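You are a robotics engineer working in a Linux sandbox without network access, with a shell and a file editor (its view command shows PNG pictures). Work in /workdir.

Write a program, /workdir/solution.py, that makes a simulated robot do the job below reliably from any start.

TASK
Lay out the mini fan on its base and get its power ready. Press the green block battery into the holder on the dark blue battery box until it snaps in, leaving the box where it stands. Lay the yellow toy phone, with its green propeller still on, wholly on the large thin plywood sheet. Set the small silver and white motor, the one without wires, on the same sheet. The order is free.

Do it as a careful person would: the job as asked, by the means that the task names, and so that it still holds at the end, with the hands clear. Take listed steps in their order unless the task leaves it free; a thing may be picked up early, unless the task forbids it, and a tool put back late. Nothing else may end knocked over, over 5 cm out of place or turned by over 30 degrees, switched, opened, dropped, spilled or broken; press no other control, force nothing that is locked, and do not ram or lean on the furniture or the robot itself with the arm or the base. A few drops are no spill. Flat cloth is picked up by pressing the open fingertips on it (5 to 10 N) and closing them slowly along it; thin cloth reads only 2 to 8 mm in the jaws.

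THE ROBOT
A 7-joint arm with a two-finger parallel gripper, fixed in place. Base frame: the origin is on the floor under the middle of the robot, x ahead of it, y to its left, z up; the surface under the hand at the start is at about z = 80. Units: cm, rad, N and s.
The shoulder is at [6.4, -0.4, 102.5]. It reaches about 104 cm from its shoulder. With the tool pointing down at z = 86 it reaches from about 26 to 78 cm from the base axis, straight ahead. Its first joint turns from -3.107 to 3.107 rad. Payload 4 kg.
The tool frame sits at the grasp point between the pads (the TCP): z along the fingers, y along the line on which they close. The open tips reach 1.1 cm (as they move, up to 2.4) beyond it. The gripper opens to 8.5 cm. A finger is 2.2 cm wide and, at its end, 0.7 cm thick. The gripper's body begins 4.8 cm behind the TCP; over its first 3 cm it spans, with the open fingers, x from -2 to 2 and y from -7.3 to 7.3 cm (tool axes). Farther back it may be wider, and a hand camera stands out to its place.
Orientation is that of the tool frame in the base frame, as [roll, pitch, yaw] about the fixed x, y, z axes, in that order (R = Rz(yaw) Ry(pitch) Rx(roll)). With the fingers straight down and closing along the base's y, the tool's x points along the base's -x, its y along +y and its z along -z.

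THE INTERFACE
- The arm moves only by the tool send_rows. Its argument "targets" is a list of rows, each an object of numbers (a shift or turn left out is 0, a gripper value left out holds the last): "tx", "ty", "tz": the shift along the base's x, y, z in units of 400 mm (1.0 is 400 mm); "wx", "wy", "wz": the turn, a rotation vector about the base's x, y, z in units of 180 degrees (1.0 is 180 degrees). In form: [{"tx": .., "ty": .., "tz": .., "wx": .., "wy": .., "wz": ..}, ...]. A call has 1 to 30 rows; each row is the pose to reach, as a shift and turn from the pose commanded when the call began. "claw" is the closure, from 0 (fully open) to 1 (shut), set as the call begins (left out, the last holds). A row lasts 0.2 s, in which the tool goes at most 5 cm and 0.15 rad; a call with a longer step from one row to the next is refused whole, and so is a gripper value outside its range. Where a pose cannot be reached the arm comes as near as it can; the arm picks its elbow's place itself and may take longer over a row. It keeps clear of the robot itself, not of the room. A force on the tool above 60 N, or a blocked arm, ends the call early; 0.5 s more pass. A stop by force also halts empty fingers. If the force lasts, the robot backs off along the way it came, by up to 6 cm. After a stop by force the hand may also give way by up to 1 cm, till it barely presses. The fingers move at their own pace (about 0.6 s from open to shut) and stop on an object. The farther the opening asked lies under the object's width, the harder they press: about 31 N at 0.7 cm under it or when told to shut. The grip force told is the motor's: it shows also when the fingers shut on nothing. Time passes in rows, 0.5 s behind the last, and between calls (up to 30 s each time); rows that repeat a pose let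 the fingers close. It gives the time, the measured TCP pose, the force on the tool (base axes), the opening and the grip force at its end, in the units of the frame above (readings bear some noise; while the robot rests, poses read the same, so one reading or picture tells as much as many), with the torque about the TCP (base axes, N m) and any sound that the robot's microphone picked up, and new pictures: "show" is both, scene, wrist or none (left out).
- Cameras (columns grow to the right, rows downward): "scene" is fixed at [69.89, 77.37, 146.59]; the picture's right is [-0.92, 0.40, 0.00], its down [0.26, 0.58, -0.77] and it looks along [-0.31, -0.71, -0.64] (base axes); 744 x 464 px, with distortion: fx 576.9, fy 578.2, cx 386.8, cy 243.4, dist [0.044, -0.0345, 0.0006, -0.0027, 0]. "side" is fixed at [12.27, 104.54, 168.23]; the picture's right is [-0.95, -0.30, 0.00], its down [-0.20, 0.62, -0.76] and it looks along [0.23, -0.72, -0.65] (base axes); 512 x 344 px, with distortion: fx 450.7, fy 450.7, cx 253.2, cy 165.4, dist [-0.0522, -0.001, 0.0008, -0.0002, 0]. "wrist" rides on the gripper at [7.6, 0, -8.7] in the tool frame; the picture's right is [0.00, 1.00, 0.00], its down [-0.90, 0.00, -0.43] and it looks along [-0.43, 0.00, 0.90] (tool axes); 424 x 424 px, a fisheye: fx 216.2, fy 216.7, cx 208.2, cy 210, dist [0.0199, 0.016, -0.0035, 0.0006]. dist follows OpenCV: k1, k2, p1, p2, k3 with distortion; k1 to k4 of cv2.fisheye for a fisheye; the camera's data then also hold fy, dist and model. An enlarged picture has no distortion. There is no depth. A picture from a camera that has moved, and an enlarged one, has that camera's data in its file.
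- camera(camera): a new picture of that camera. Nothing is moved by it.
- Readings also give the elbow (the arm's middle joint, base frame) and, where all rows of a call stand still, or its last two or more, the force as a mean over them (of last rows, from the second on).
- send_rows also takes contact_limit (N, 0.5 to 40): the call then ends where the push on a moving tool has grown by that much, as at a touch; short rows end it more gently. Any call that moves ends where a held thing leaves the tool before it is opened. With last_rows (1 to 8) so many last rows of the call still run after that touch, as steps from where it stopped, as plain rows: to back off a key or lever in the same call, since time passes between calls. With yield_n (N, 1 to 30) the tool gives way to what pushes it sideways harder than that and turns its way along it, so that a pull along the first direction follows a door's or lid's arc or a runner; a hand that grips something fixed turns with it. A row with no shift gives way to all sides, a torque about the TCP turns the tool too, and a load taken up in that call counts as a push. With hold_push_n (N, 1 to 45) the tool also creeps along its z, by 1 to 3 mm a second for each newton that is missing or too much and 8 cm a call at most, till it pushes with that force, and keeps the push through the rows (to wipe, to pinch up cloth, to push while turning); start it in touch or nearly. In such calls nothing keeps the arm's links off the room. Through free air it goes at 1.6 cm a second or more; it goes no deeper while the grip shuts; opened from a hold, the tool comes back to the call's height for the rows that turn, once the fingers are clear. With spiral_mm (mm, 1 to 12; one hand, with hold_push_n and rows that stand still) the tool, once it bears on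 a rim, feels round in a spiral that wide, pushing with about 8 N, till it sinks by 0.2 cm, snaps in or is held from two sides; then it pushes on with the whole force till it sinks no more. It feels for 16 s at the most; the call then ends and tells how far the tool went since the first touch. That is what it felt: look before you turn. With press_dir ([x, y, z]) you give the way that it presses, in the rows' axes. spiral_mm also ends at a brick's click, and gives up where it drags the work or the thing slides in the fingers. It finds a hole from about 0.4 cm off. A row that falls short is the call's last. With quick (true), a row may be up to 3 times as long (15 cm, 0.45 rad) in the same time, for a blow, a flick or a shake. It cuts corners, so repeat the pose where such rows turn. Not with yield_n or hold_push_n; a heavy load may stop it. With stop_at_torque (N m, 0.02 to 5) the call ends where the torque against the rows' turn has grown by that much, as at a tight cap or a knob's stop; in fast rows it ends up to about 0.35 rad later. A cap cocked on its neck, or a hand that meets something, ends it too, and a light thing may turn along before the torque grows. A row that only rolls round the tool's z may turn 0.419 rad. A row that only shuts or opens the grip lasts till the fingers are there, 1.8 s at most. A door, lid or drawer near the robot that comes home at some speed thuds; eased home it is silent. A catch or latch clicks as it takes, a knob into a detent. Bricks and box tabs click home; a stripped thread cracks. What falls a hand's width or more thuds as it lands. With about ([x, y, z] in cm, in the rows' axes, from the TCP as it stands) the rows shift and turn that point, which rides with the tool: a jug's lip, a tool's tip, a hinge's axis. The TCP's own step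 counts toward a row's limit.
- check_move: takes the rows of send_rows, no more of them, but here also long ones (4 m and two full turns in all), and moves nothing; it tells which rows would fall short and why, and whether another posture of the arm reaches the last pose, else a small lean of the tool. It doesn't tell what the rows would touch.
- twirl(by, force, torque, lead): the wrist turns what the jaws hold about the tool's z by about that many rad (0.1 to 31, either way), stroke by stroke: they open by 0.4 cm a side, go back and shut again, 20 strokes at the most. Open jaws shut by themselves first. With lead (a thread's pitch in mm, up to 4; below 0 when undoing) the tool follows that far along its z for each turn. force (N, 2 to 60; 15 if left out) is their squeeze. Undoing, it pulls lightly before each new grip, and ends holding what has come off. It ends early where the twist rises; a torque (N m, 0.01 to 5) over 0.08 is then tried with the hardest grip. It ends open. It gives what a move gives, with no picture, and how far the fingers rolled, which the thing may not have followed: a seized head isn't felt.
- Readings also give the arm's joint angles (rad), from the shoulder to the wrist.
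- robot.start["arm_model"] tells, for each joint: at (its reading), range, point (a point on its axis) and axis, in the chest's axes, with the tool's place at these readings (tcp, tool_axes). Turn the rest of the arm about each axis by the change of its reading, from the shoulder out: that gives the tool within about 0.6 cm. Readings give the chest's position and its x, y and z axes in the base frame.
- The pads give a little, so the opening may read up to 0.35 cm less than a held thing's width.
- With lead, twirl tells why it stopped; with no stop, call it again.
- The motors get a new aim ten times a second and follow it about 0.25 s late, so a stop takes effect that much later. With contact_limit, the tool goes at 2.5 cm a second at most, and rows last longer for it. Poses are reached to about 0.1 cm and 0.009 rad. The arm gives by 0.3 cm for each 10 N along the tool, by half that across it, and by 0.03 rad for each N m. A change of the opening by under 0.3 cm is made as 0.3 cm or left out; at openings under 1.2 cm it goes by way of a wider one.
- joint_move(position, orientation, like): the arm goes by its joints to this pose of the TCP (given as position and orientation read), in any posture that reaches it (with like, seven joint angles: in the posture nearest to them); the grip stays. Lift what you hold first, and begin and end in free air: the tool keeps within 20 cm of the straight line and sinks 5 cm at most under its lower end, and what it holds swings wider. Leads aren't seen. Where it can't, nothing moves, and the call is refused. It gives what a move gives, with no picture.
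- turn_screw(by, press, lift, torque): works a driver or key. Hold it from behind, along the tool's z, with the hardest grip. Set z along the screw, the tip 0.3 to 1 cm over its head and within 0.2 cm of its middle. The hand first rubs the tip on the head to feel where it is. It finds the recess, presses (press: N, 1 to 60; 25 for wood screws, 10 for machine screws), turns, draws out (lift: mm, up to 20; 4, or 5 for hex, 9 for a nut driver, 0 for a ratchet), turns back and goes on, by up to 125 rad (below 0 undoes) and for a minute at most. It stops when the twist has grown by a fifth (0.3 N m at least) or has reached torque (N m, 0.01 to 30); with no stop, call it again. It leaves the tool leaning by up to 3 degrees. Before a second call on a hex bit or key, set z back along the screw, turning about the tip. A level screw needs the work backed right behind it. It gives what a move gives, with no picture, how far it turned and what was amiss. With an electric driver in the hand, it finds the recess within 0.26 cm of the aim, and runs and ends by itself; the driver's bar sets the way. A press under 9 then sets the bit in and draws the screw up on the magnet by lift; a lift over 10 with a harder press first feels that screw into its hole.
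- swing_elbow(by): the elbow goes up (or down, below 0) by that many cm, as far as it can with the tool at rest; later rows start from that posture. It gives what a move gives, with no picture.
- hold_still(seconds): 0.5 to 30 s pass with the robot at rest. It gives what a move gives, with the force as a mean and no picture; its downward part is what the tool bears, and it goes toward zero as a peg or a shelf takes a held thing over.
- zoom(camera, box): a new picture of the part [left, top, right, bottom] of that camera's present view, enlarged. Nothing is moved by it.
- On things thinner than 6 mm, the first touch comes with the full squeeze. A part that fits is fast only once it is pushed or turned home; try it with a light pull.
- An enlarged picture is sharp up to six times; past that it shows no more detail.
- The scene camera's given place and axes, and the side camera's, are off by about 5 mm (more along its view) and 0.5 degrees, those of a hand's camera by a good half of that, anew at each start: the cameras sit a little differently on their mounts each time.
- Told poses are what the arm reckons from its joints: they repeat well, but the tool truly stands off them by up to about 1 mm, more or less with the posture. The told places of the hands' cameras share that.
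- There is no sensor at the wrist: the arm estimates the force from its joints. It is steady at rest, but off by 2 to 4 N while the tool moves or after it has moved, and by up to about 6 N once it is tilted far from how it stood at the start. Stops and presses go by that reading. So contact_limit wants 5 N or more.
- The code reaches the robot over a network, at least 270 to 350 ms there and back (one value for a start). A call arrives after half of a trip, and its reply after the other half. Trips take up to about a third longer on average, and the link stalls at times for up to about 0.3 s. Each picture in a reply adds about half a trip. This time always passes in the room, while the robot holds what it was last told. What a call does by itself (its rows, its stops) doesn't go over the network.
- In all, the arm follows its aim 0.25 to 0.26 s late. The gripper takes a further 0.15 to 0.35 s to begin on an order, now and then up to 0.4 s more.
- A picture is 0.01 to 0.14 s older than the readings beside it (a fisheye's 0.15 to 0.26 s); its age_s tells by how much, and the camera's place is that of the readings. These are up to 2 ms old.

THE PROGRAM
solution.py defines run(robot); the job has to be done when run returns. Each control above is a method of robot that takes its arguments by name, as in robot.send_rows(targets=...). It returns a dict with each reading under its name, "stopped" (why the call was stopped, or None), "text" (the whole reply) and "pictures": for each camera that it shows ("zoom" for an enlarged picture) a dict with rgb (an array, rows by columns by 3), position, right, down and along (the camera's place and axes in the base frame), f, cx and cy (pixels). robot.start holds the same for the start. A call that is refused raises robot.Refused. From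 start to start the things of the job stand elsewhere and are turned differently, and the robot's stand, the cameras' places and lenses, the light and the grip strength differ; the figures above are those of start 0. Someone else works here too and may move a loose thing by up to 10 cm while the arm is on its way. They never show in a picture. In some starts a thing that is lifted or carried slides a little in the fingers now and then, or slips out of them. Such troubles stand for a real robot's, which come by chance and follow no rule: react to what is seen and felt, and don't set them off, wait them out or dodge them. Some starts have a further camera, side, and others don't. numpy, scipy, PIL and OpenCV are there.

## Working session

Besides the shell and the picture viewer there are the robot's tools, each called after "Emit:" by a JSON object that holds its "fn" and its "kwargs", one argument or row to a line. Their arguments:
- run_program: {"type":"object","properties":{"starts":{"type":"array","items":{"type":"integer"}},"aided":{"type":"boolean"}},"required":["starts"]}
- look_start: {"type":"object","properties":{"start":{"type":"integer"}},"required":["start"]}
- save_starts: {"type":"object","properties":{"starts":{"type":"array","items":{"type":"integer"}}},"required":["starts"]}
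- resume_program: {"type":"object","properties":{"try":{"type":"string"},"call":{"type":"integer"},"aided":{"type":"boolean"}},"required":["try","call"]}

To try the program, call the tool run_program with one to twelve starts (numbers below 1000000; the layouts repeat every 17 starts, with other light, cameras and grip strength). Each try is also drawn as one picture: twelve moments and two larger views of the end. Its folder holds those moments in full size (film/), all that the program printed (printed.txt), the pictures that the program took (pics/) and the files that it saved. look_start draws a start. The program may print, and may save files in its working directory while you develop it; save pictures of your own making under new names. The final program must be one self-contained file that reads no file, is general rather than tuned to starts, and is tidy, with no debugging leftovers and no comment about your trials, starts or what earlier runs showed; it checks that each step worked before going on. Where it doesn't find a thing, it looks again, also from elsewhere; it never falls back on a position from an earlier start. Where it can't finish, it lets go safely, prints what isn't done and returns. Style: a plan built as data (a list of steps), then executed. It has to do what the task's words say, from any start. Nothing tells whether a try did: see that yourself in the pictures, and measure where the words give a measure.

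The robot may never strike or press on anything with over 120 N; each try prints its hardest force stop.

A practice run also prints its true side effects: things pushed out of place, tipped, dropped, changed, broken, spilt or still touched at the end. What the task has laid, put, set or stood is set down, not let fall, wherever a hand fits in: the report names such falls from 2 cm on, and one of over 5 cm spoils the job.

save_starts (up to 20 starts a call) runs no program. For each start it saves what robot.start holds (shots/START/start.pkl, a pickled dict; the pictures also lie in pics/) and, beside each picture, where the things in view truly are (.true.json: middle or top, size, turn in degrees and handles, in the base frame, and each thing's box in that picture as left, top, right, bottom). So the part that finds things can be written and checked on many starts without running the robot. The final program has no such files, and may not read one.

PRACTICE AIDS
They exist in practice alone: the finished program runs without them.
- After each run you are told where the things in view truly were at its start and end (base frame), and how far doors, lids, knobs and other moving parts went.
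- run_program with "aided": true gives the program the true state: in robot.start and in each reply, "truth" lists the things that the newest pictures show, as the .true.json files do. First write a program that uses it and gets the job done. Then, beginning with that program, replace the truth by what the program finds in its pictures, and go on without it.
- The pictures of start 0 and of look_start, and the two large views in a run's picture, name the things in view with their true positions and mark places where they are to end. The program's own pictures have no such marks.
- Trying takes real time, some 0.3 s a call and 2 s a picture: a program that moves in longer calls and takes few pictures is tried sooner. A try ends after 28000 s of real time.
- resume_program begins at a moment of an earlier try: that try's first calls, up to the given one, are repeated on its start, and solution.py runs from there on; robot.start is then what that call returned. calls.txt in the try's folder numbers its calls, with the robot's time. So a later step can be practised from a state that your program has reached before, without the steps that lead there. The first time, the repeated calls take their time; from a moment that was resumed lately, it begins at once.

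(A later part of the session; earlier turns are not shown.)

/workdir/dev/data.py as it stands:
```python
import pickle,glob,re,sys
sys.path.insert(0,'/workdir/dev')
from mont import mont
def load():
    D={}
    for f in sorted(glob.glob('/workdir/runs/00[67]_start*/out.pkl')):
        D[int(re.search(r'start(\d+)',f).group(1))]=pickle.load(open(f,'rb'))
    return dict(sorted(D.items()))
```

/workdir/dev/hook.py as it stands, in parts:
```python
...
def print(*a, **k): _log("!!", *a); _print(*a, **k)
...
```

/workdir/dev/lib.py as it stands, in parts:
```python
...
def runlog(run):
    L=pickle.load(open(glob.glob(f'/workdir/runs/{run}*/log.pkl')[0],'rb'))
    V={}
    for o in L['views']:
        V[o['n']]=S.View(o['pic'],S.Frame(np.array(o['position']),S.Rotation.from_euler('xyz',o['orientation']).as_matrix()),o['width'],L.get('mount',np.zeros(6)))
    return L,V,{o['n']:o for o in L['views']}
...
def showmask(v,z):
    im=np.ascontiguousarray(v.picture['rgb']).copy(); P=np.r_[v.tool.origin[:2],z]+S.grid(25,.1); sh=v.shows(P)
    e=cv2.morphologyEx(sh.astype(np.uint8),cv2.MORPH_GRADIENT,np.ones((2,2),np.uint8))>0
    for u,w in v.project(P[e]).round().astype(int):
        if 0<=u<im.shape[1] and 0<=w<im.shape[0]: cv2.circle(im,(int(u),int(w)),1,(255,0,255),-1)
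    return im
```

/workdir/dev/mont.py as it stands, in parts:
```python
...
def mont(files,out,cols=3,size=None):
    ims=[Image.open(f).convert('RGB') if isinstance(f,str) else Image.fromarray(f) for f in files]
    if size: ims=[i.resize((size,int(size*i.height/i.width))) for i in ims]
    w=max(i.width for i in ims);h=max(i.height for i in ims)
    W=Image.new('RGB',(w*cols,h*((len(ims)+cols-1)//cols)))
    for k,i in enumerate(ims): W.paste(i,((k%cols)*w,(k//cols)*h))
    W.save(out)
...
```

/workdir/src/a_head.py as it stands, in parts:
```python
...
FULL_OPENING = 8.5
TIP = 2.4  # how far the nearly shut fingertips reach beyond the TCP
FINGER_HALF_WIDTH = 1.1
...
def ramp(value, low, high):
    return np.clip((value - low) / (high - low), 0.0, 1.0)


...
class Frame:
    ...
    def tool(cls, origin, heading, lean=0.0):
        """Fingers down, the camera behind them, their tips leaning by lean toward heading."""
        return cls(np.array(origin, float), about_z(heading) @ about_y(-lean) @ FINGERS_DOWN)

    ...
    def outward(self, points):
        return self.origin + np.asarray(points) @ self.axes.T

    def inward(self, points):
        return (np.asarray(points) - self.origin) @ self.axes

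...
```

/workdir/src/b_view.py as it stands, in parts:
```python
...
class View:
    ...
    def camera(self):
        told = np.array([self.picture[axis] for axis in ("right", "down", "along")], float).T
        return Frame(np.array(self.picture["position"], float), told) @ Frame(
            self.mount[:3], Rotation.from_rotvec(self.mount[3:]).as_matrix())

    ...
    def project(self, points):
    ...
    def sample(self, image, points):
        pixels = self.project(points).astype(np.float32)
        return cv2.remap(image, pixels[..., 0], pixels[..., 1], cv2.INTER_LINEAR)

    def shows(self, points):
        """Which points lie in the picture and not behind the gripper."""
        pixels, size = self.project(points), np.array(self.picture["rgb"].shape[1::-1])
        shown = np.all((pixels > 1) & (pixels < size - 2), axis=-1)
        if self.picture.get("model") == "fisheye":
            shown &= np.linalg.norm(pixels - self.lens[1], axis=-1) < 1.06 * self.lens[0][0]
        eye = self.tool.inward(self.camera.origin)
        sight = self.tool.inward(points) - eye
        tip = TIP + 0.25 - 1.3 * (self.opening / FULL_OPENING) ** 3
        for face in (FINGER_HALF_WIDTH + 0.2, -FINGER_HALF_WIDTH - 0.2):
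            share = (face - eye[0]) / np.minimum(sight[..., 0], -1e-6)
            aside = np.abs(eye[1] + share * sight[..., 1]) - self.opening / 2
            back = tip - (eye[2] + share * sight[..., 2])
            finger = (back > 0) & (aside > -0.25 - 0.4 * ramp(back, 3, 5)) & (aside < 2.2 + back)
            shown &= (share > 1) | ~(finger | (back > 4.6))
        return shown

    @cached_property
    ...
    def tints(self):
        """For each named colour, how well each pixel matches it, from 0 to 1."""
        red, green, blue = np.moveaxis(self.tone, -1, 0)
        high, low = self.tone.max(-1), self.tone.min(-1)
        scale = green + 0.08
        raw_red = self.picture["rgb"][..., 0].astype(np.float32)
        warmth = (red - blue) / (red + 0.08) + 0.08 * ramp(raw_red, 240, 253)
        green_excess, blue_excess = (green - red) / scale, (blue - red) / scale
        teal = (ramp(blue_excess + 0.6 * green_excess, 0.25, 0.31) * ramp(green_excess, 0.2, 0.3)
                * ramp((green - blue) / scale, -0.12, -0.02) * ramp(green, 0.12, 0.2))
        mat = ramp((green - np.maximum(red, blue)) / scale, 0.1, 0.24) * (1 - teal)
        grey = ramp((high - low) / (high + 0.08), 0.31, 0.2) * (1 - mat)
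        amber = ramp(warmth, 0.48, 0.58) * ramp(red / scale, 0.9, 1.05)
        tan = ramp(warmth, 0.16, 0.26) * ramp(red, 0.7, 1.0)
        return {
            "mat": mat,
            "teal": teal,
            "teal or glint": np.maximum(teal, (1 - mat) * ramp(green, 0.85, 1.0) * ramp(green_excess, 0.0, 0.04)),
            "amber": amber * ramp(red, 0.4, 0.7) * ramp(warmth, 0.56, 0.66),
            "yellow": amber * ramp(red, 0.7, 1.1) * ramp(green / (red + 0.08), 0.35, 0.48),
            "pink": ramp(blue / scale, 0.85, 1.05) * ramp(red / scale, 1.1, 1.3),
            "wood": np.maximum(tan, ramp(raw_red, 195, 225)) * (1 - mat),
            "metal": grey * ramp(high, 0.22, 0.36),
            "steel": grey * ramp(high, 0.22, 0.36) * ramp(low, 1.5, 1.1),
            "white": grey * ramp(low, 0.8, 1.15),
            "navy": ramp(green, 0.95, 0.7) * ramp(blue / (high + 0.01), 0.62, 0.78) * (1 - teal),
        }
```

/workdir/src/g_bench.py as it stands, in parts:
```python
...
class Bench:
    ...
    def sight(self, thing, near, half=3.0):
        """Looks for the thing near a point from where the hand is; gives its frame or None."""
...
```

```bash
cd /workdir && cut -c1-150 runs/010_start0/log.txt | grep -v 'plywood'; echo; grep -n 'toy phone\|held\|pushed\|PICKED' runs/010_start6/log.txt | cut -c1-130 | head -32; grep -A12 'PICKED spare' runs/010_start6/log.txt | head -30| cut -c1-130; echo; sed -n 1,40p runs/010_start8/log.txt | cut -c1-130; head -3 runs/010_start10/log.txt
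```

```text
[ 19  36] calib [0.187, -0.28, 0.256, 0.001, 0.004, -0.005] 80.02 back 98.5
[ 21  40] fit battery box 0.57 [65.3, 6.8, 82.6] -2.79 err [-0.0, 0.01] yaw 0.1 tilt 0
[ 23  45] fit battery 0.95 [44.0, 8.0, 82.6] upright err [-0.02, 0.04] yaw 0.1 tilt 0
[ 25  49] fit battery 0.96 [44.0, 8.0, 82.6] upright err [-0.01, 0.03] yaw -0.3 tilt 0
[ 27  51] fit battery 0.96 [44.0, 8.0, 82.6] upright err [-0.02, 0.04] yaw -0.1 tilt 0
[ 30  57]   felt -0.06 z 84.71 F [2.0, 1.0, -1.0] 
[ 31  59] PICKED block battery [43.97, 8.04, 84.75] head 3.14 lean 0.01 w 2.6 F 30.7
[ 32  59] held 0.99 [0.02, -0.0, -0.0] err [0.0, 0.04] yaw -0.1 tilt 0 dz 0.02
[ 35  64] fit battery box 0.53 [65.3, 6.8, 82.6] -2.79 err [-0.03, 0.0] yaw -0.0 tilt 0
[ 37  66] held 0.99 [0.04, 0.02, 0.12] err [-0.09, 0.02] yaw -0.2 tilt 0 dz -0.12
[ 39  70]   felt 0.93 z 86.66 F [2.0, 0.0, 0.0] stop
[ 40  73]    rows 9 [65.67, 5.83, 86.13] F [-1.0, 0.0, 9.0] w 2.6 snap 
[ 40  73]   felt 0.67 z 86.13 F [-1.0, 0.0, 9.0] 
[ 40  73] pushed True -0.11
[ 45  79] fit battery box 0.5 [65.3, 6.9, 82.6] -2.79 err [-0.04, -0.04] yaw -0.1 tilt 0
[ 47  84] fit toy phone 0.11 [53.3, 31.5, 81.7] 3.09 err [-3.53, 1.77] yaw -89.9 tilt 90
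[ 49  88] fit toy phone 0.97 [56.7, 30.5, 81.1] -1.54 err [-0.05, 0.75] yaw 4.5 tilt 90
[ 51  91] fit toy phone 0.97 [56.7, 30.7, 81.1] -1.55 err [-0.06, 0.97] yaw 4.3 tilt 90
[ 53  94] fit toy phone 0.82 [56.9, 30.7, 81.1] -1.57 err [0.05, 0.98] yaw 3.2 tilt 90
[ 56 100]   felt 0.0 z 82.72 F [1.0, 0.0, -2.0] 
[ 57 102] PICKED toy phone [56.88, 29.68, 82.79] head 1.57 lean -0.0 w 3.4 F 30.4
[ 62 114]   felt 0.59 z 83.38 F [2.0, 1.0, -1.0] stop
[ 66 118] fit toy phone 0.89 [38.3, 34.4, 81.7] 1.2 err [-0.47, -0.71] yaw 2.0 tilt 90
[ 68 121] fit toy phone 0.89 [38.4, 34.4, 81.7] 1.21 err [-0.42, -0.69] yaw 2.2 tilt 90
[ 70 123] fit spare motor 0.27 [42.2, 36.4, 81.4] 3.07 err [0.18, 15.56] yaw 85.6 tilt 90
[ 72 129] fit spare motor 0.89 [41.9, 20.8, 80.8] -1.55 err [-0.07, 0.02] yaw 1.2 tilt 90
[ 74 132] fit spare motor 0.91 [41.9, 20.9, 80.8] -1.57 err [-0.12, 0.12] yaw -0.1 tilt 90
[ 76 134] fit spare motor 0.91 [42.0, 21.0, 80.8] -1.57 err [0.02, 0.15] yaw 0.3 tilt 90
[ 79 140]   felt 0.01 z 82.73 F [2.0, 2.0, -2.0] 
[ 80 142] PICKED spare motor [42.12, 20.87, 82.7] head -1.57 lean -0.0 w 2.0 F 30.7
[ 85 150]   felt 0.6 z 83.3 F [1.0, 1.0, 0.0] stop
[ 89 156] fit spare motor 0.81 [43.9, 30.0, 81.4] -1.79 err [0.01, -0.06] yaw -11.3 tilt 90
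[ 91 159] fit spare motor 0.83 [44.0, 30.1, 81.4] -1.82 err [0.06, -0.04] yaw -13.4 tilt 90
[ 93 162] fit battery box 0.54 [65.3, 6.8, 82.6] -2.79 err [-0.02, -0.07] yaw 0.1 tilt 0
[ 95 167] fit toy phone 0.9 [38.4, 34.4, 81.7] 1.2 err [-0.4, -0.73] yaw -32.0 tilt 90
[ 97 170] fit toy phone 0.88 [38.5, 34.4, 81.7] 1.21 err [-0.35, -0.72] yaw -31.8 tilt 90
[ 99 172] fit spare motor 0.82 [44.0, 30.0, 81.4] -1.78 err [0.08, -0.1] yaw -11.1 tilt 90
[101 175] fit spare motor 0.82 [44.0, 30.1, 81.4] -1.81 err [0.08, 0.0] yaw -12.9 tilt 90
[103 183] end; real 191

7:[ 31  72] PICKED block battery [44.08, 13.09, 84.76] head -3.12 lean -0.0 w 2.6 F 41.5
8:[ 32  72] held 0.99 [-0.07, -0.01, -0.0] err [-0.01, -0.01] yaw -0.6 tilt 0 dz -0.02
10:[ 37  79] held 0.98 [0.09, -0.04, 0.07] err [0.01, 0.05] yaw -0.1 tilt 0 dz -0.12
14:[ 40  87] pushed True -0.06
17:[ 48 101] fit toy phone 0.0 [22.3, 58.7, 81.6] -0.26 err [-34.48, 24.03] yaw 78.0 tilt 90
18:[ 50 106] fit toy phone 0.89 [56.8, 35.2, 81.0] -1.54 err [-0.02, 0.46] yaw 4.6 tilt 90
19:[ 52 110] fit toy phone 0.85 [56.9, 34.7, 81.0] -1.54 err [0.09, -0.03] yaw 4.5 tilt 90
20:[ 54 112] fit toy phone 0.68 [56.9, 34.6, 81.0] -1.55 err [0.13, -0.15] yaw 4.3 tilt 90
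22:[ 58 120] PICKED toy phone [57.02, 33.82, 82.81] head -1.55 lean 0.17 w 3.36 F 41.8
26:[ 68 142] fit toy phone 0.16 [23.4, 64.0, 81.6] 1.04 err [-8.53, -0.49] yaw -24.2 tilt 90
27:[ 70 144] fit toy phone 0.19 [31.6, 63.7, 81.6] 2.05 err [-0.3, -0.85] yaw 33.5 tilt 90
28:[ 86 176] !! Setback in 'lay the phone on the sheet': the toy phone was not found
30:[ 91 189] fit toy phone 0.16 [23.4, 64.0, 81.6] 1.04 err [-8.51, -0.49] yaw -24.5 tilt 90
31:[ 93 192] fit toy phone 0.17 [30.1, 63.2, 81.6] 1.88 err [-1.75, -1.25] yaw 23.7 tilt 90
32:[109 224] !! Setback in 'lay the phone on the sheet': the toy phone was not found
34:[114 236] fit toy phone 0.15 [36.3, 69.2, 81.6] 2.89 err [4.38, 4.71] yaw 81.4 tilt 90
35:[116 239] fit toy phone 0.24 [32.0, 63.7, 81.6] 2.13 err [0.13, -0.77] yaw 37.8 tilt 90
36:[132 270] !! Setback in 'lay the phone on the sheet': the toy phone was not found
38:[137 283] fit toy phone 0.16 [23.4, 64.0, 81.6] 1.04 err [-8.48, -0.46] yaw -24.5 tilt 90
39:[139 285] fit toy phone 0.2 [31.6, 63.6, 81.6] 2.07 err [-0.27, -0.92] yaw 34.3 tilt 90
40:[155 315] !! Setback in 'lay the phone on the sheet': the toy phone was not found
42:[160 327] fit toy phone 0.16 [23.4, 64.0, 81.6] 1.04 err [-8.53, -0.46] yaw -24.7 tilt 90
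49:[172 351] PICKED spare motor [42.03, 24.95, 82.97] head -1.57 lean -0.35 w 2.0 F 41.8
50:[174 355]    rows 17 [40.48, 43.55, 86.57] F [1.0, -0.0, -2.0] w 0.0  stopped in row 8: the held thing left the tool; the comma
51:[174 355] !! Setback in 'set the motor on the sheet': stopped in row 8: the held thing left the tool; the commanded pose is now
59:[191 382] PICKED spare motor [40.96, 38.89, 82.94] head -1.53 lean -0.35 w 2.0 F 42.7
67:[206 409] fit toy phone 0.16 [23.4, 64.0, 81.6] 1.04 err [-8.48, -0.46] yaw 7.6 tilt 90
68:[208 412] fit toy phone 0.25 [32.0, 63.8, 81.6] 2.12 err [0.14, -0.75] yaw 69.7 tilt 90
69:[224 441] !! Setback in 'lay the phone on the sheet': the toy phone was not found
71:[229 453] fit toy phone 0.16 [23.4, 64.0, 81.6] 1.04 err [-8.5, -0.48] yaw 7.7 tilt 90
72:[231 457] fit toy phone 0.24 [32.1, 63.7, 81.6] 2.13 err [0.17, -0.77] yaw 69.9 tilt 90
73:[247 488] !! Setback in 'lay the phone on the sheet': the toy phone was not found
[172 351] PICKED spare motor [42.03, 24.95, 82.97] head -1.57 lean -0.35 w 2.0 F 41.8
[174 355]    rows 17 [40.48, 43.55, 86.57] F [1.0, -0.0, -2.0] w 0.0  stopped in row 8: the held thing left the tool; the commande
[174 355] !! Setback in 'set the motor on the sheet': stopped in row 8: the held thing left the tool; the commanded pose is now th
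[178 361] fit plywood sheet 0.78 [32.5, 68.9, 80.6] 2.15 err [0.13, 0.01] yaw -0.0 tilt 0
[178 361] fit spare motor 0.25 [29.1, 69.0, 81.4] 2.12 err [-11.91, 29.29] yaw 29.4 tilt 90
[180 364] fit spare motor 0.42 [40.8, 40.8, 80.8] -1.8 err [-0.2, 1.11] yaw -15.4 tilt 90
[183 367] fit spare motor 0.66 [40.9, 39.8, 80.8] -1.52 err [-0.14, 0.07] yaw 0.8 tilt 90
[185 371] fit spare motor 0.68 [40.9, 39.8, 80.8] -1.53 err [-0.1, 0.05] yaw 0.1 tilt 90
[187 373] fit spare motor 0.69 [40.9, 39.7, 80.8] -1.53 err [-0.06, 0.04] yaw 0.1 tilt 90
[190 380]   felt 0.04 z 82.95 F [2.0, 1.0, -1.0] 
[191 382] PICKED spare motor [40.96, 38.89, 82.94] head -1.53 lean -0.35 w 2.0 F 42.7
[194 386] fit plywood sheet 0.39 [32.4, 69.2, 80.6] 2.18 err [0.03, 0.29] yaw 2.1 tilt 0
[196 391]   felt 0.6 z 83.54 F [1.0, -1.0, 0.0] stop
[200 396] fit plywood sheet 0.75 [32.4, 68.9, 80.6] 2.15 err [0.05, -0.0] yaw 0.0 tilt 0
[200 396] fit spare motor 0.48 [38.5, 66.9, 81.4] -1.47 err [0.05, 0.07] yaw 44.9 tilt 90
[202 399] fit spare motor 0.6 [38.5, 66.9, 81.4] -1.41 err [0.03, 0.11] yaw 48.1 tilt 90
[204 404] fit battery box 0.46 [51.0, 3.5, 82.6] -0.06 err [-0.0, -0.0] yaw -0.3 tilt 0
[206 409] fit plywood sheet 0.75 [32.5, 68.9, 80.6] 2.15 err [0.09, 0.01] yaw 0.0 tilt 0
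[206 409] fit toy phone 0.16 [23.4, 64.0, 81.6] 1.04 err [-8.48, -0.46] yaw 7.6 tilt 90
[208 412] fit toy phone 0.25 [32.0, 63.8, 81.6] 2.12 err [0.14, -0.75] yaw 69.7 tilt 90
[224 441] !! Setback in 'lay the phone on the sheet': the toy phone was not found
[229 453] fit plywood sheet 0.71 [32.5, 68.9, 80.6] 2.15 err [0.06, -0.02] yaw 0.0 tilt 0
[229 453] fit toy phone 0.16 [23.4, 64.0, 81.6] 1.04 err [-8.5, -0.48] yaw 7.7 tilt 90

[ 19  46] calib [0.168, -0.014, -0.379, -0.001, -0.003, -0.001] 80.12 back 97.0
[ 21  50] fit battery box 0.61 [55.2, 2.8, 82.7] -1.29 err [0.05, -0.01] yaw -0.1 tilt 0
[ 23  54] fit battery 0.97 [49.0, 3.0, 82.7] upright err [0.02, -0.03] yaw 0.0 tilt 0
[ 25  59] fit battery 0.97 [49.0, 3.0, 82.7] upright err [0.01, -0.02] yaw -0.4 tilt 0
[ 27  61] fit battery 0.97 [49.0, 3.0, 82.7] upright err [0.01, -0.05] yaw 0.1 tilt 0
[ 30  67]   felt 0.02 z 84.89 F [0.0, 1.0, 0.0] 
[ 31  69] PICKED block battery [49.02, 3.03, 84.92] head -3.14 lean 0.0 w 2.6 F 40.7
[ 32  69] held 0.99 [0.0, 0.01, 0.0] err [0.02, -0.09] yaw 0.0 tilt 1 dz 0.12
[ 35  72] fit battery box 0.53 [55.2, 2.7, 82.7] -1.3 err [0.03, -0.08] yaw -0.2 tilt 0
[ 37  74] held 0.98 [-0.0, -0.04, 0.36] err [0.05, -0.04] yaw -0.2 tilt 0 dz 0.05
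[ 39  79]   felt 1.31 z 87.45 F [-0.0, 0.0, 2.0] stop
[ 40  82]    rows 11 [56.33, 3.06, 86.89] F [0.0, 0.0, -1.0] w 2.6 snap stopped in row 11: the force on the tool changed by as muc
[ 40  82]   felt 1.02 z 86.89 F [0.0, 0.0, -1.0] stop
[ 40  82] pushed True 0.24
[ 44  86] fit battery box 0.52 [55.2, 2.7, 82.7] -1.3 err [-0.01, -0.09] yaw -0.3 tilt 0
[ 46  91] fit plywood sheet 0.89 [35.7, 38.0, 80.7] 1.78 err [0.01, -0.07] yaw 0.0 tilt 0
[ 46  91] fit toy phone 0.0 [25.6, 27.9, 81.8] -0.26 err [-36.24, 3.18] yaw 78.0 tilt 90
[ 48  96] fit toy phone 0.98 [61.7, 25.2, 81.2] -1.54 err [-0.12, 0.46] yaw 4.5 tilt 90
[ 50  99] fit toy phone 0.94 [61.8, 25.0, 81.2] -1.54 err [0.0, 0.31] yaw 4.5 tilt 90
[ 52 102] fit toy phone 0.7 [61.8, 24.8, 81.2] -1.54 err [-0.04, 0.11] yaw 4.5 tilt 90
[ 55 108]   felt 0.02 z 82.84 F [-0.0, 2.0, 0.0] 
[ 56 110] PICKED toy phone [61.77, 23.83, 82.87] head -1.55 lean -0.0 w 3.4 F 40.9
[ 59 115] fit plywood sheet 0.39 [33.4, 40.4, 80.7] 0.23 err [-2.28, 2.31] yaw -88.9 tilt 0
[ 61 119] fit plywood sheet 0.34 [35.0, 38.0, 80.7] 1.84 err [-0.67, -0.06] yaw 3.6 tilt 0
[ 63 123] fit plywood sheet 0.39 [33.4, 40.4, 80.7] 0.23 err [-2.33, 2.33] yaw -88.7 tilt 0
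[ 63 123] !! Setback in 'lay the phone on the sheet': the sheet is no longer where it was
[ 67 132]   felt 1.8 z 84.07 F [1.0, 0.0, 1.0] stop
[ 68 133]   felt 1.8 z 84.07 F [0.0, 0.0, 2.0] stop
[ 74 143] fit plywood sheet 0.9 [35.7, 38.0, 80.7] 1.78 err [0.03, -0.07] yaw 0.0 tilt 0
[ 74 143] fit toy phone 0.0 [25.6, 27.9, 81.8] 1.31 err [-36.22, 3.08] yaw -11.1 tilt 90
[ 76 148] fit toy phone 0.99 [61.7, 25.2, 81.2] -1.55 err [-0.09, 0.44] yaw 5.4 tilt 90
[ 78 150] fit toy phone 0.98 [61.8, 25.0, 81.2] -1.56 err [-0.05, 0.19] yaw 4.8 tilt 90
[ 80 153] fit toy phone 0.87 [61.7, 25.0, 81.2] -1.57 err [-0.05, 0.16] yaw 4.3 tilt 90
[ 83 160]   felt 0.02 z 82.84 F [0.0, 0.0, -0.0] 
[ 84 162] PICKED toy phone [61.73, 23.98, 82.85] head -1.57 lean -0.0 w 3.4 F 40.8
[ 87 166] fit plywood sheet 0.39 [33.4, 40.4, 80.7] 0.23 err [-2.28, 2.31] yaw -88.9 tilt 0
[ 89 171] fit plywood sheet 0.33 [35.1, 38.0, 80.7] 1.84 err [-0.65, -0.09] yaw 3.3 tilt 0
[ 91 175] fit plywood sheet 0.39 [33.4, 40.4, 80.7] 0.23 err [-2.3, 2.32] yaw -88.7 tilt 0
[ 91 175] !! Setback in 'lay the phone on the sheet': the sheet is no longer where it was
[ 95 184]   felt 1.24 z 83.49 F [1.0, 1.0, 1.0] stop
[ 19  45] calib [-0.087, 0.066, 0.291, -0.001, 0.002, -0.001] 80.07 back 96.0
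[ 19  45] !! Setback in 'put the battery into the holder': there is no pose from which to look
[ 21  50] !! Setback in 'put the battery into the holder': there is no pose from which to look
```

```bash
cd /workdir && cat > dev/v.py <<'E'
from lib import *
def rgbm(v,a,b,c): return (np.dstack([v.tints[a],v.tints[b],v.tints[c]])*255).astype(np.uint8)
L,V,O=runlog('010_start10'); ims=[]
v=V[3]; im=showmask(v,80)
for x in (90,96,101,106):
    for u,w in v.project(np.array([[x,y,80.] for y in range(-40,30)])).round().astype(int): cv2.circle(im,(int(u),int(w)),0,(255,255,0),-1)
ims+=[im]
L,V,O=runlog('010_start6'); ims+=[V[70].picture['rgb'],rgbm(V[70],'yellow','teal','pink'),V[202].picture['rgb']]
L,V,O=runlog('010_start8'); ims+=[showmask(V[59],80.6),showmask(V[61],80.6)]
mont(ims,'pics/a.png',3,424)
E
python dev/v.py
```

```text
(no output)
```

View /workdir/pics/a.png

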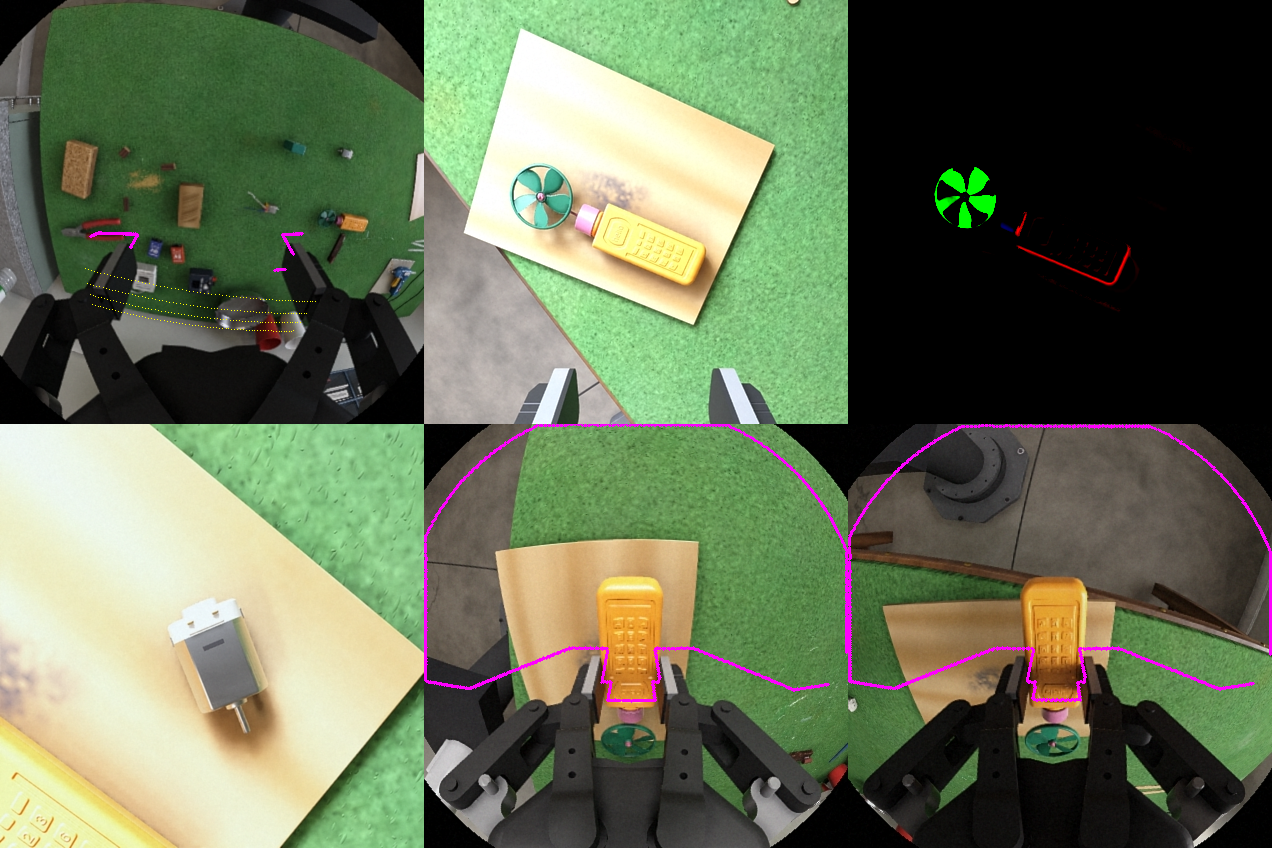

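```bash
cd /workdir && cat > dev/v.py <<'E'
from lib import *
L,V,O=runlog('010_start8')
for n in O:
    if O[n]['width']<3.6 and O[n]['width']>1:
        for k in ('toy phone bottle','ringed propeller','green','spare motor'):
            t=O[n]['truth'].get(k)
            if t and np.linalg.norm(V[n].tool.inward(t['centre']))<(13 if 'ring' in k else 5): print(n,k[:8],V[n].tool.inward(t['centre']),t['tilt'],end=' | ')
        print()
L,V,O=runlog('010_start10'); v=V[3]
for y in (-20,-12,-4,2):
    P=np.array([[[x,y,80.] for x in range(88,112,2)]]); print(y,[tuple(c) for c in v.sample(v.picture['rgb'],P)[0].tolist()],v.shows(P)[0].astype(int))
E
python dev/v.py; grep -n 'felt\|PICK' runs/010_start8/log.txt | cut -c1-70 | tail -22
```

```text
32 green [-0.02 -0.07  2.52] 1 | 
35 green [ 0.02 -0.    2.81] 0 | 
37 green [-0.05 -0.07  2.81] 0 | 





59 toy phon [ 0.86 -0.08  2.27] 92 | 59 ringed p [-7.17 -0.27  2.04] 2 | 
61 toy phon [ 0.78 -0.09  2.25] 92 | 61 ringed p [-7.28 -0.32  2.05] 2 | 
63 toy phon [ 0.88 -0.    2.84] 94 | 63 ringed p [-7.17 -0.21  2.83] 4 | 
87 toy phon [ 0.79 -0.04  1.77] 91 | 87 ringed p [-7.25 -0.21  1.45] 2 | 
89 toy phon [ 0.74 -0.01  1.76] 92 | 89 ringed p [-7.32 -0.23  1.44] 2 | 
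91 toy phon [ 0.79 -0.03  1.76] 92 | 91 ringed p [-7.23 -0.22  1.42] 2 | 
115 toy phon [ 0.87 -0.02  1.78] 90 | 115 ringed p [-7.17 -0.19  1.26] 0 | 
117 toy phon [ 0.84 -0.    1.76] 90 | 117 ringed p [-7.24 -0.17  1.18] 0 | 
119 toy phon [ 0.8  -0.05  1.78] 90 | 119 ringed p [-7.25 -0.22  1.27] 0 | 
142 toy phon [ 0.83 -0.08  1.81] 90 | 142 ringed p [-7.21 -0.18  1.3 ] 0 | 
144 toy phon [0.72 0.05 1.78] 90 | 144 ringed p [-7.35 -0.18  1.26] 0 | 
146 toy phon [ 0.83 -0.04  2.17] 92 | 146 ringed p [-7.19 -0.28  1.83] 2 | 
170 toy phon [0.8  0.01 1.88] 90 | 170 ringed p [-7.22 -0.26  1.25] 0 | 
193 ringed p [0.35 6.38 4.33] 0 | 193 spare mo [ 0.01 -0.03  2.11] 90 | 

201 ringed p [5.18 6.28 9.16] 0 | 




211 ringed p [5.18 6.4  9.2 ] 0 | 
-20 [(162, 162, 165), (159, 160, 160), (141, 145, 140), (40, 69, 36), (41, 75, 36), (43, 78, 38), (42, 77, 39), (39, 69, 33), (101, 105, 96), (118, 117, 113), (131, 133, 127), (130, 133, 127)] [1 1 1 1 1 0 0 0 0 0 0 0]
-12 [(27, 47, 23), (30, 55, 25), (40, 70, 35), (40, 69, 35), (37, 67, 35), (39, 69, 36), (38, 69, 34), (36, 63, 31), (94, 99, 92), (108, 108, 105), (121, 121, 117), (123, 123, 119)] [1 1 1 1 0 0 0 0 0 0 0 0]
-4 [(30, 53, 29), (24, 41, 21), (21, 35, 17), (21, 35, 18), (22, 38, 19), (22, 39, 18), (25, 41, 21), (23, 39, 19), (71, 72, 63), (87, 86, 80), (102, 101, 96), (108, 107, 104)] [1 1 1 0 0 0 0 0 0 0 0 0]
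2 [(24, 42, 22), (26, 43, 24), (70, 69, 65), (67, 66, 62), (82, 82, 77), (67, 66, 66), (167, 170, 182), (148, 151, 164), (159, 157, 166), (65, 61, 55), (71, 68, 59), (84, 82, 73)] [1 1 1 0 0 0 0 0 0 0 0 0]
13:[ 40  82]   felt 1.02 z 86.89 F [0.0, 0.0, -1.0] stop
21:[ 55 108]   felt 0.02 z 82.84 F [-0.0, 2.0, 0.0] 
22:[ 56 110] PICKED toy phone [61.77, 23.83, 82.87] head -1.55 lean -0
27:[ 67 132]   felt 1.8 z 84.07 F [1.0, 0.0, 1.0] stop
28:[ 68 133]   felt 1.8 z 84.07 F [0.0, 0.0, 2.0] stop
34:[ 83 160]   felt 0.02 z 82.84 F [0.0, 0.0, -0.0] 
35:[ 84 162] PICKED toy phone [61.73, 23.98, 82.85] head -1.57 lean -0
40:[ 95 184]   felt 1.24 z 83.49 F [1.0, 1.0, 1.0] stop
41:[ 96 186]   felt 1.21 z 83.46 F [1.0, -1.0, 0.0] stop
47:[111 213]   felt -0.01 z 82.81 F [0.0, 1.0, 0.0] 
48:[112 215] PICKED toy phone [61.72, 24.04, 82.85] head -1.57 lean -0
53:[123 238]   felt 0.6 z 82.85 F [-1.0, 1.0, 1.0] stop
59:[138 266]   felt -0.01 z 82.81 F [-0.0, 0.0, -0.0] 
60:[139 268] PICKED toy phone [61.7, 24.08, 82.87] head -1.58 lean -0.
65:[150 289]   felt 1.63 z 83.9 F [0.0, -0.0, -0.0] stop
66:[151 291]   felt 1.66 z 83.93 F [-0.0, -1.0, -0.0] stop
72:[166 317]   felt 0.05 z 82.87 F [0.0, 0.0, -0.0] 
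73:[167 319] PICKED toy phone [61.73, 24.16, 82.89] head -1.58 lean 0.
75:[172 329]   felt 0.58 z 83.47 F [-1.0, 0.0, 1.0] stop
84:[189 355]   felt 0.05 z 82.87 F [1.0, -0.0, 1.0] 
85:[190 357] PICKED spare motor [47.03, 15.72, 82.86] head -1.57 lean 
87:[195 366]   felt 0.6 z 83.46 F [0.0, 0.0, -0.0] stop
```

```bash
cd /workdir && python - <<'E'
import json,glob
seen=set()
for s in (0,10,6):
  for f in glob.glob(f'shots/{s}/pics/*.true.json'):
    for t in json.load(open(f))['things']:
        if ('cabinet' in t['name'] or 'shelf' in t['name']) and (s,t['name']) not in seen and ('bottom' in t['name'] or 'drawer' not in t['name']):
            seen.add((s,t['name'])); print(s,{k:v for k,v in t.items() if k not in('box',)})
E
cat > dev/ed.py <<'E'
def sub(p,a,b):
    s=open(p).read(); assert a in s,(p,a); open(p,'w').write(s.replace(a,b))
def between(p,a,b,new):
    s=open(p).read(); i=s.index(a); j=s.index(b,i) if b else len(s); open(p,'w').write(s[:i]+new+s[j:])
E
python - <<'E'
import sys; sys.path.insert(0,'dev')
from ed import *
between('src/b_view.py','        tip = TIP + 0.25','        return shown','''        tip = TIP + 0.25 - 1.3 * (self.opening / FULL_OPENING) ** 3
        shown &= np.arctan2(-sight[..., 0], sight[..., 2]) < 1.0  # farther over, the palm is in the way
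        for face in (FINGER_HALF_WIDTH + 0.2, -FINGER_HALF_WIDTH - 0.2):
            share = (face - eye[0]) / np.minimum(sight[..., 0], -1e-6)
            aside = np.abs(eye[1] + share * sight[..., 1]) - self.opening / 2
            back = tip - (eye[2] + share * sight[..., 2])
            inner, outer = -0.25 - 0.5 * ramp(back, 3.0, 6.0), 1.3 + 6.0 * ramp(back, 1.0, 6.0)
            shown &= (share > 1) | (back < 0) | (aside < inner) | (aside > outer)
''')
sub('src/b_view.py','''        raw_red = self.picture["rgb"][..., 0].astype(np.float32)
        warmth = (red - blue) / (red + 0.08) + 0.08 * ramp(raw_red, 240, 253)
''','''        warmth = (red - blue) / (red + 0.08)
        glare = ramp(self.picture["rgb"][..., 0].astype(np.float32), 195, 225)
''')
sub('src/b_view.py','''        amber = ramp(warmth, 0.48, 0.58) * ramp(red / scale, 0.9, 1.05)
''','')
between('src/b_view.py','            "amber":','            "metal"','''            "amber": ramp(warmth, 0.56, 0.66) * ramp(red / scale, 0.9, 1.05) * ramp(red, 0.4, 0.7),
            "yellow": (ramp((green - blue) / scale, 0.38, 0.46) * ramp(red / scale, 0.85, 0.95)
                       * ramp(red, 0.7, 1.1) * ramp(green / (red + 0.08), 0.35, 0.48)),
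            "pink": ramp(blue / scale, 0.78, 0.92) * ramp(red / scale, 1.03, 1.15),
            "wood": np.maximum(tan, glare) * (1 - mat),
''')
E
cat > dev/v.py <<'E'
from lib import *
def rgbm(v,a,b,c): return (np.dstack([v.tints[a],v.tints[b],v.tints[c]])*255).astype(np.uint8)
def mask(v):
    im=np.ascontiguousarray(v.picture['rgb']).copy(); im=(255*(im/255.)**.6).astype(np.uint8)
    a,b=np.meshgrid(np.linspace(-1.2,1.2,700),np.linspace(-1.2,1.2,700)); t=np.hypot(a,b)
    P=v.camera.outward(60*np.dstack([a/t*np.sin(t),b/t*np.sin(t),np.cos(t)])); sh=v.shows(P)
    e=cv2.morphologyEx(sh.astype(np.uint8),cv2.MORPH_GRADIENT,np.ones((2,2),np.uint8))>0
    for u,w in v.project(P[e]).round().astype(int):
        if 0<=u<424 and 0<=w<424: im[w,u]=(255,0,255)
    return im
L,V,O=runlog('010_start10'); ims=[mask(V[3])]
L,V,O=runlog('010_start8'); ims+=[mask(V[59]),mask(V[193])]
ims+=[rgbm(V[max(n for n in V if any(f[1]=='toy phone' for f in O[n].get('fits',[])))],'yellow','teal','pink')]
L,V,O=runlog('010_start6'); ims+=[rgbm(V[70],'yellow','teal','pink')]
L,V,O=runlog('010_start0'); ims+=[rgbm(V[68],'yellow','teal','pink')]
mont(ims,'pics/a.png',3,380)
E
python dev/v.py
```

```text
(no output)
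```

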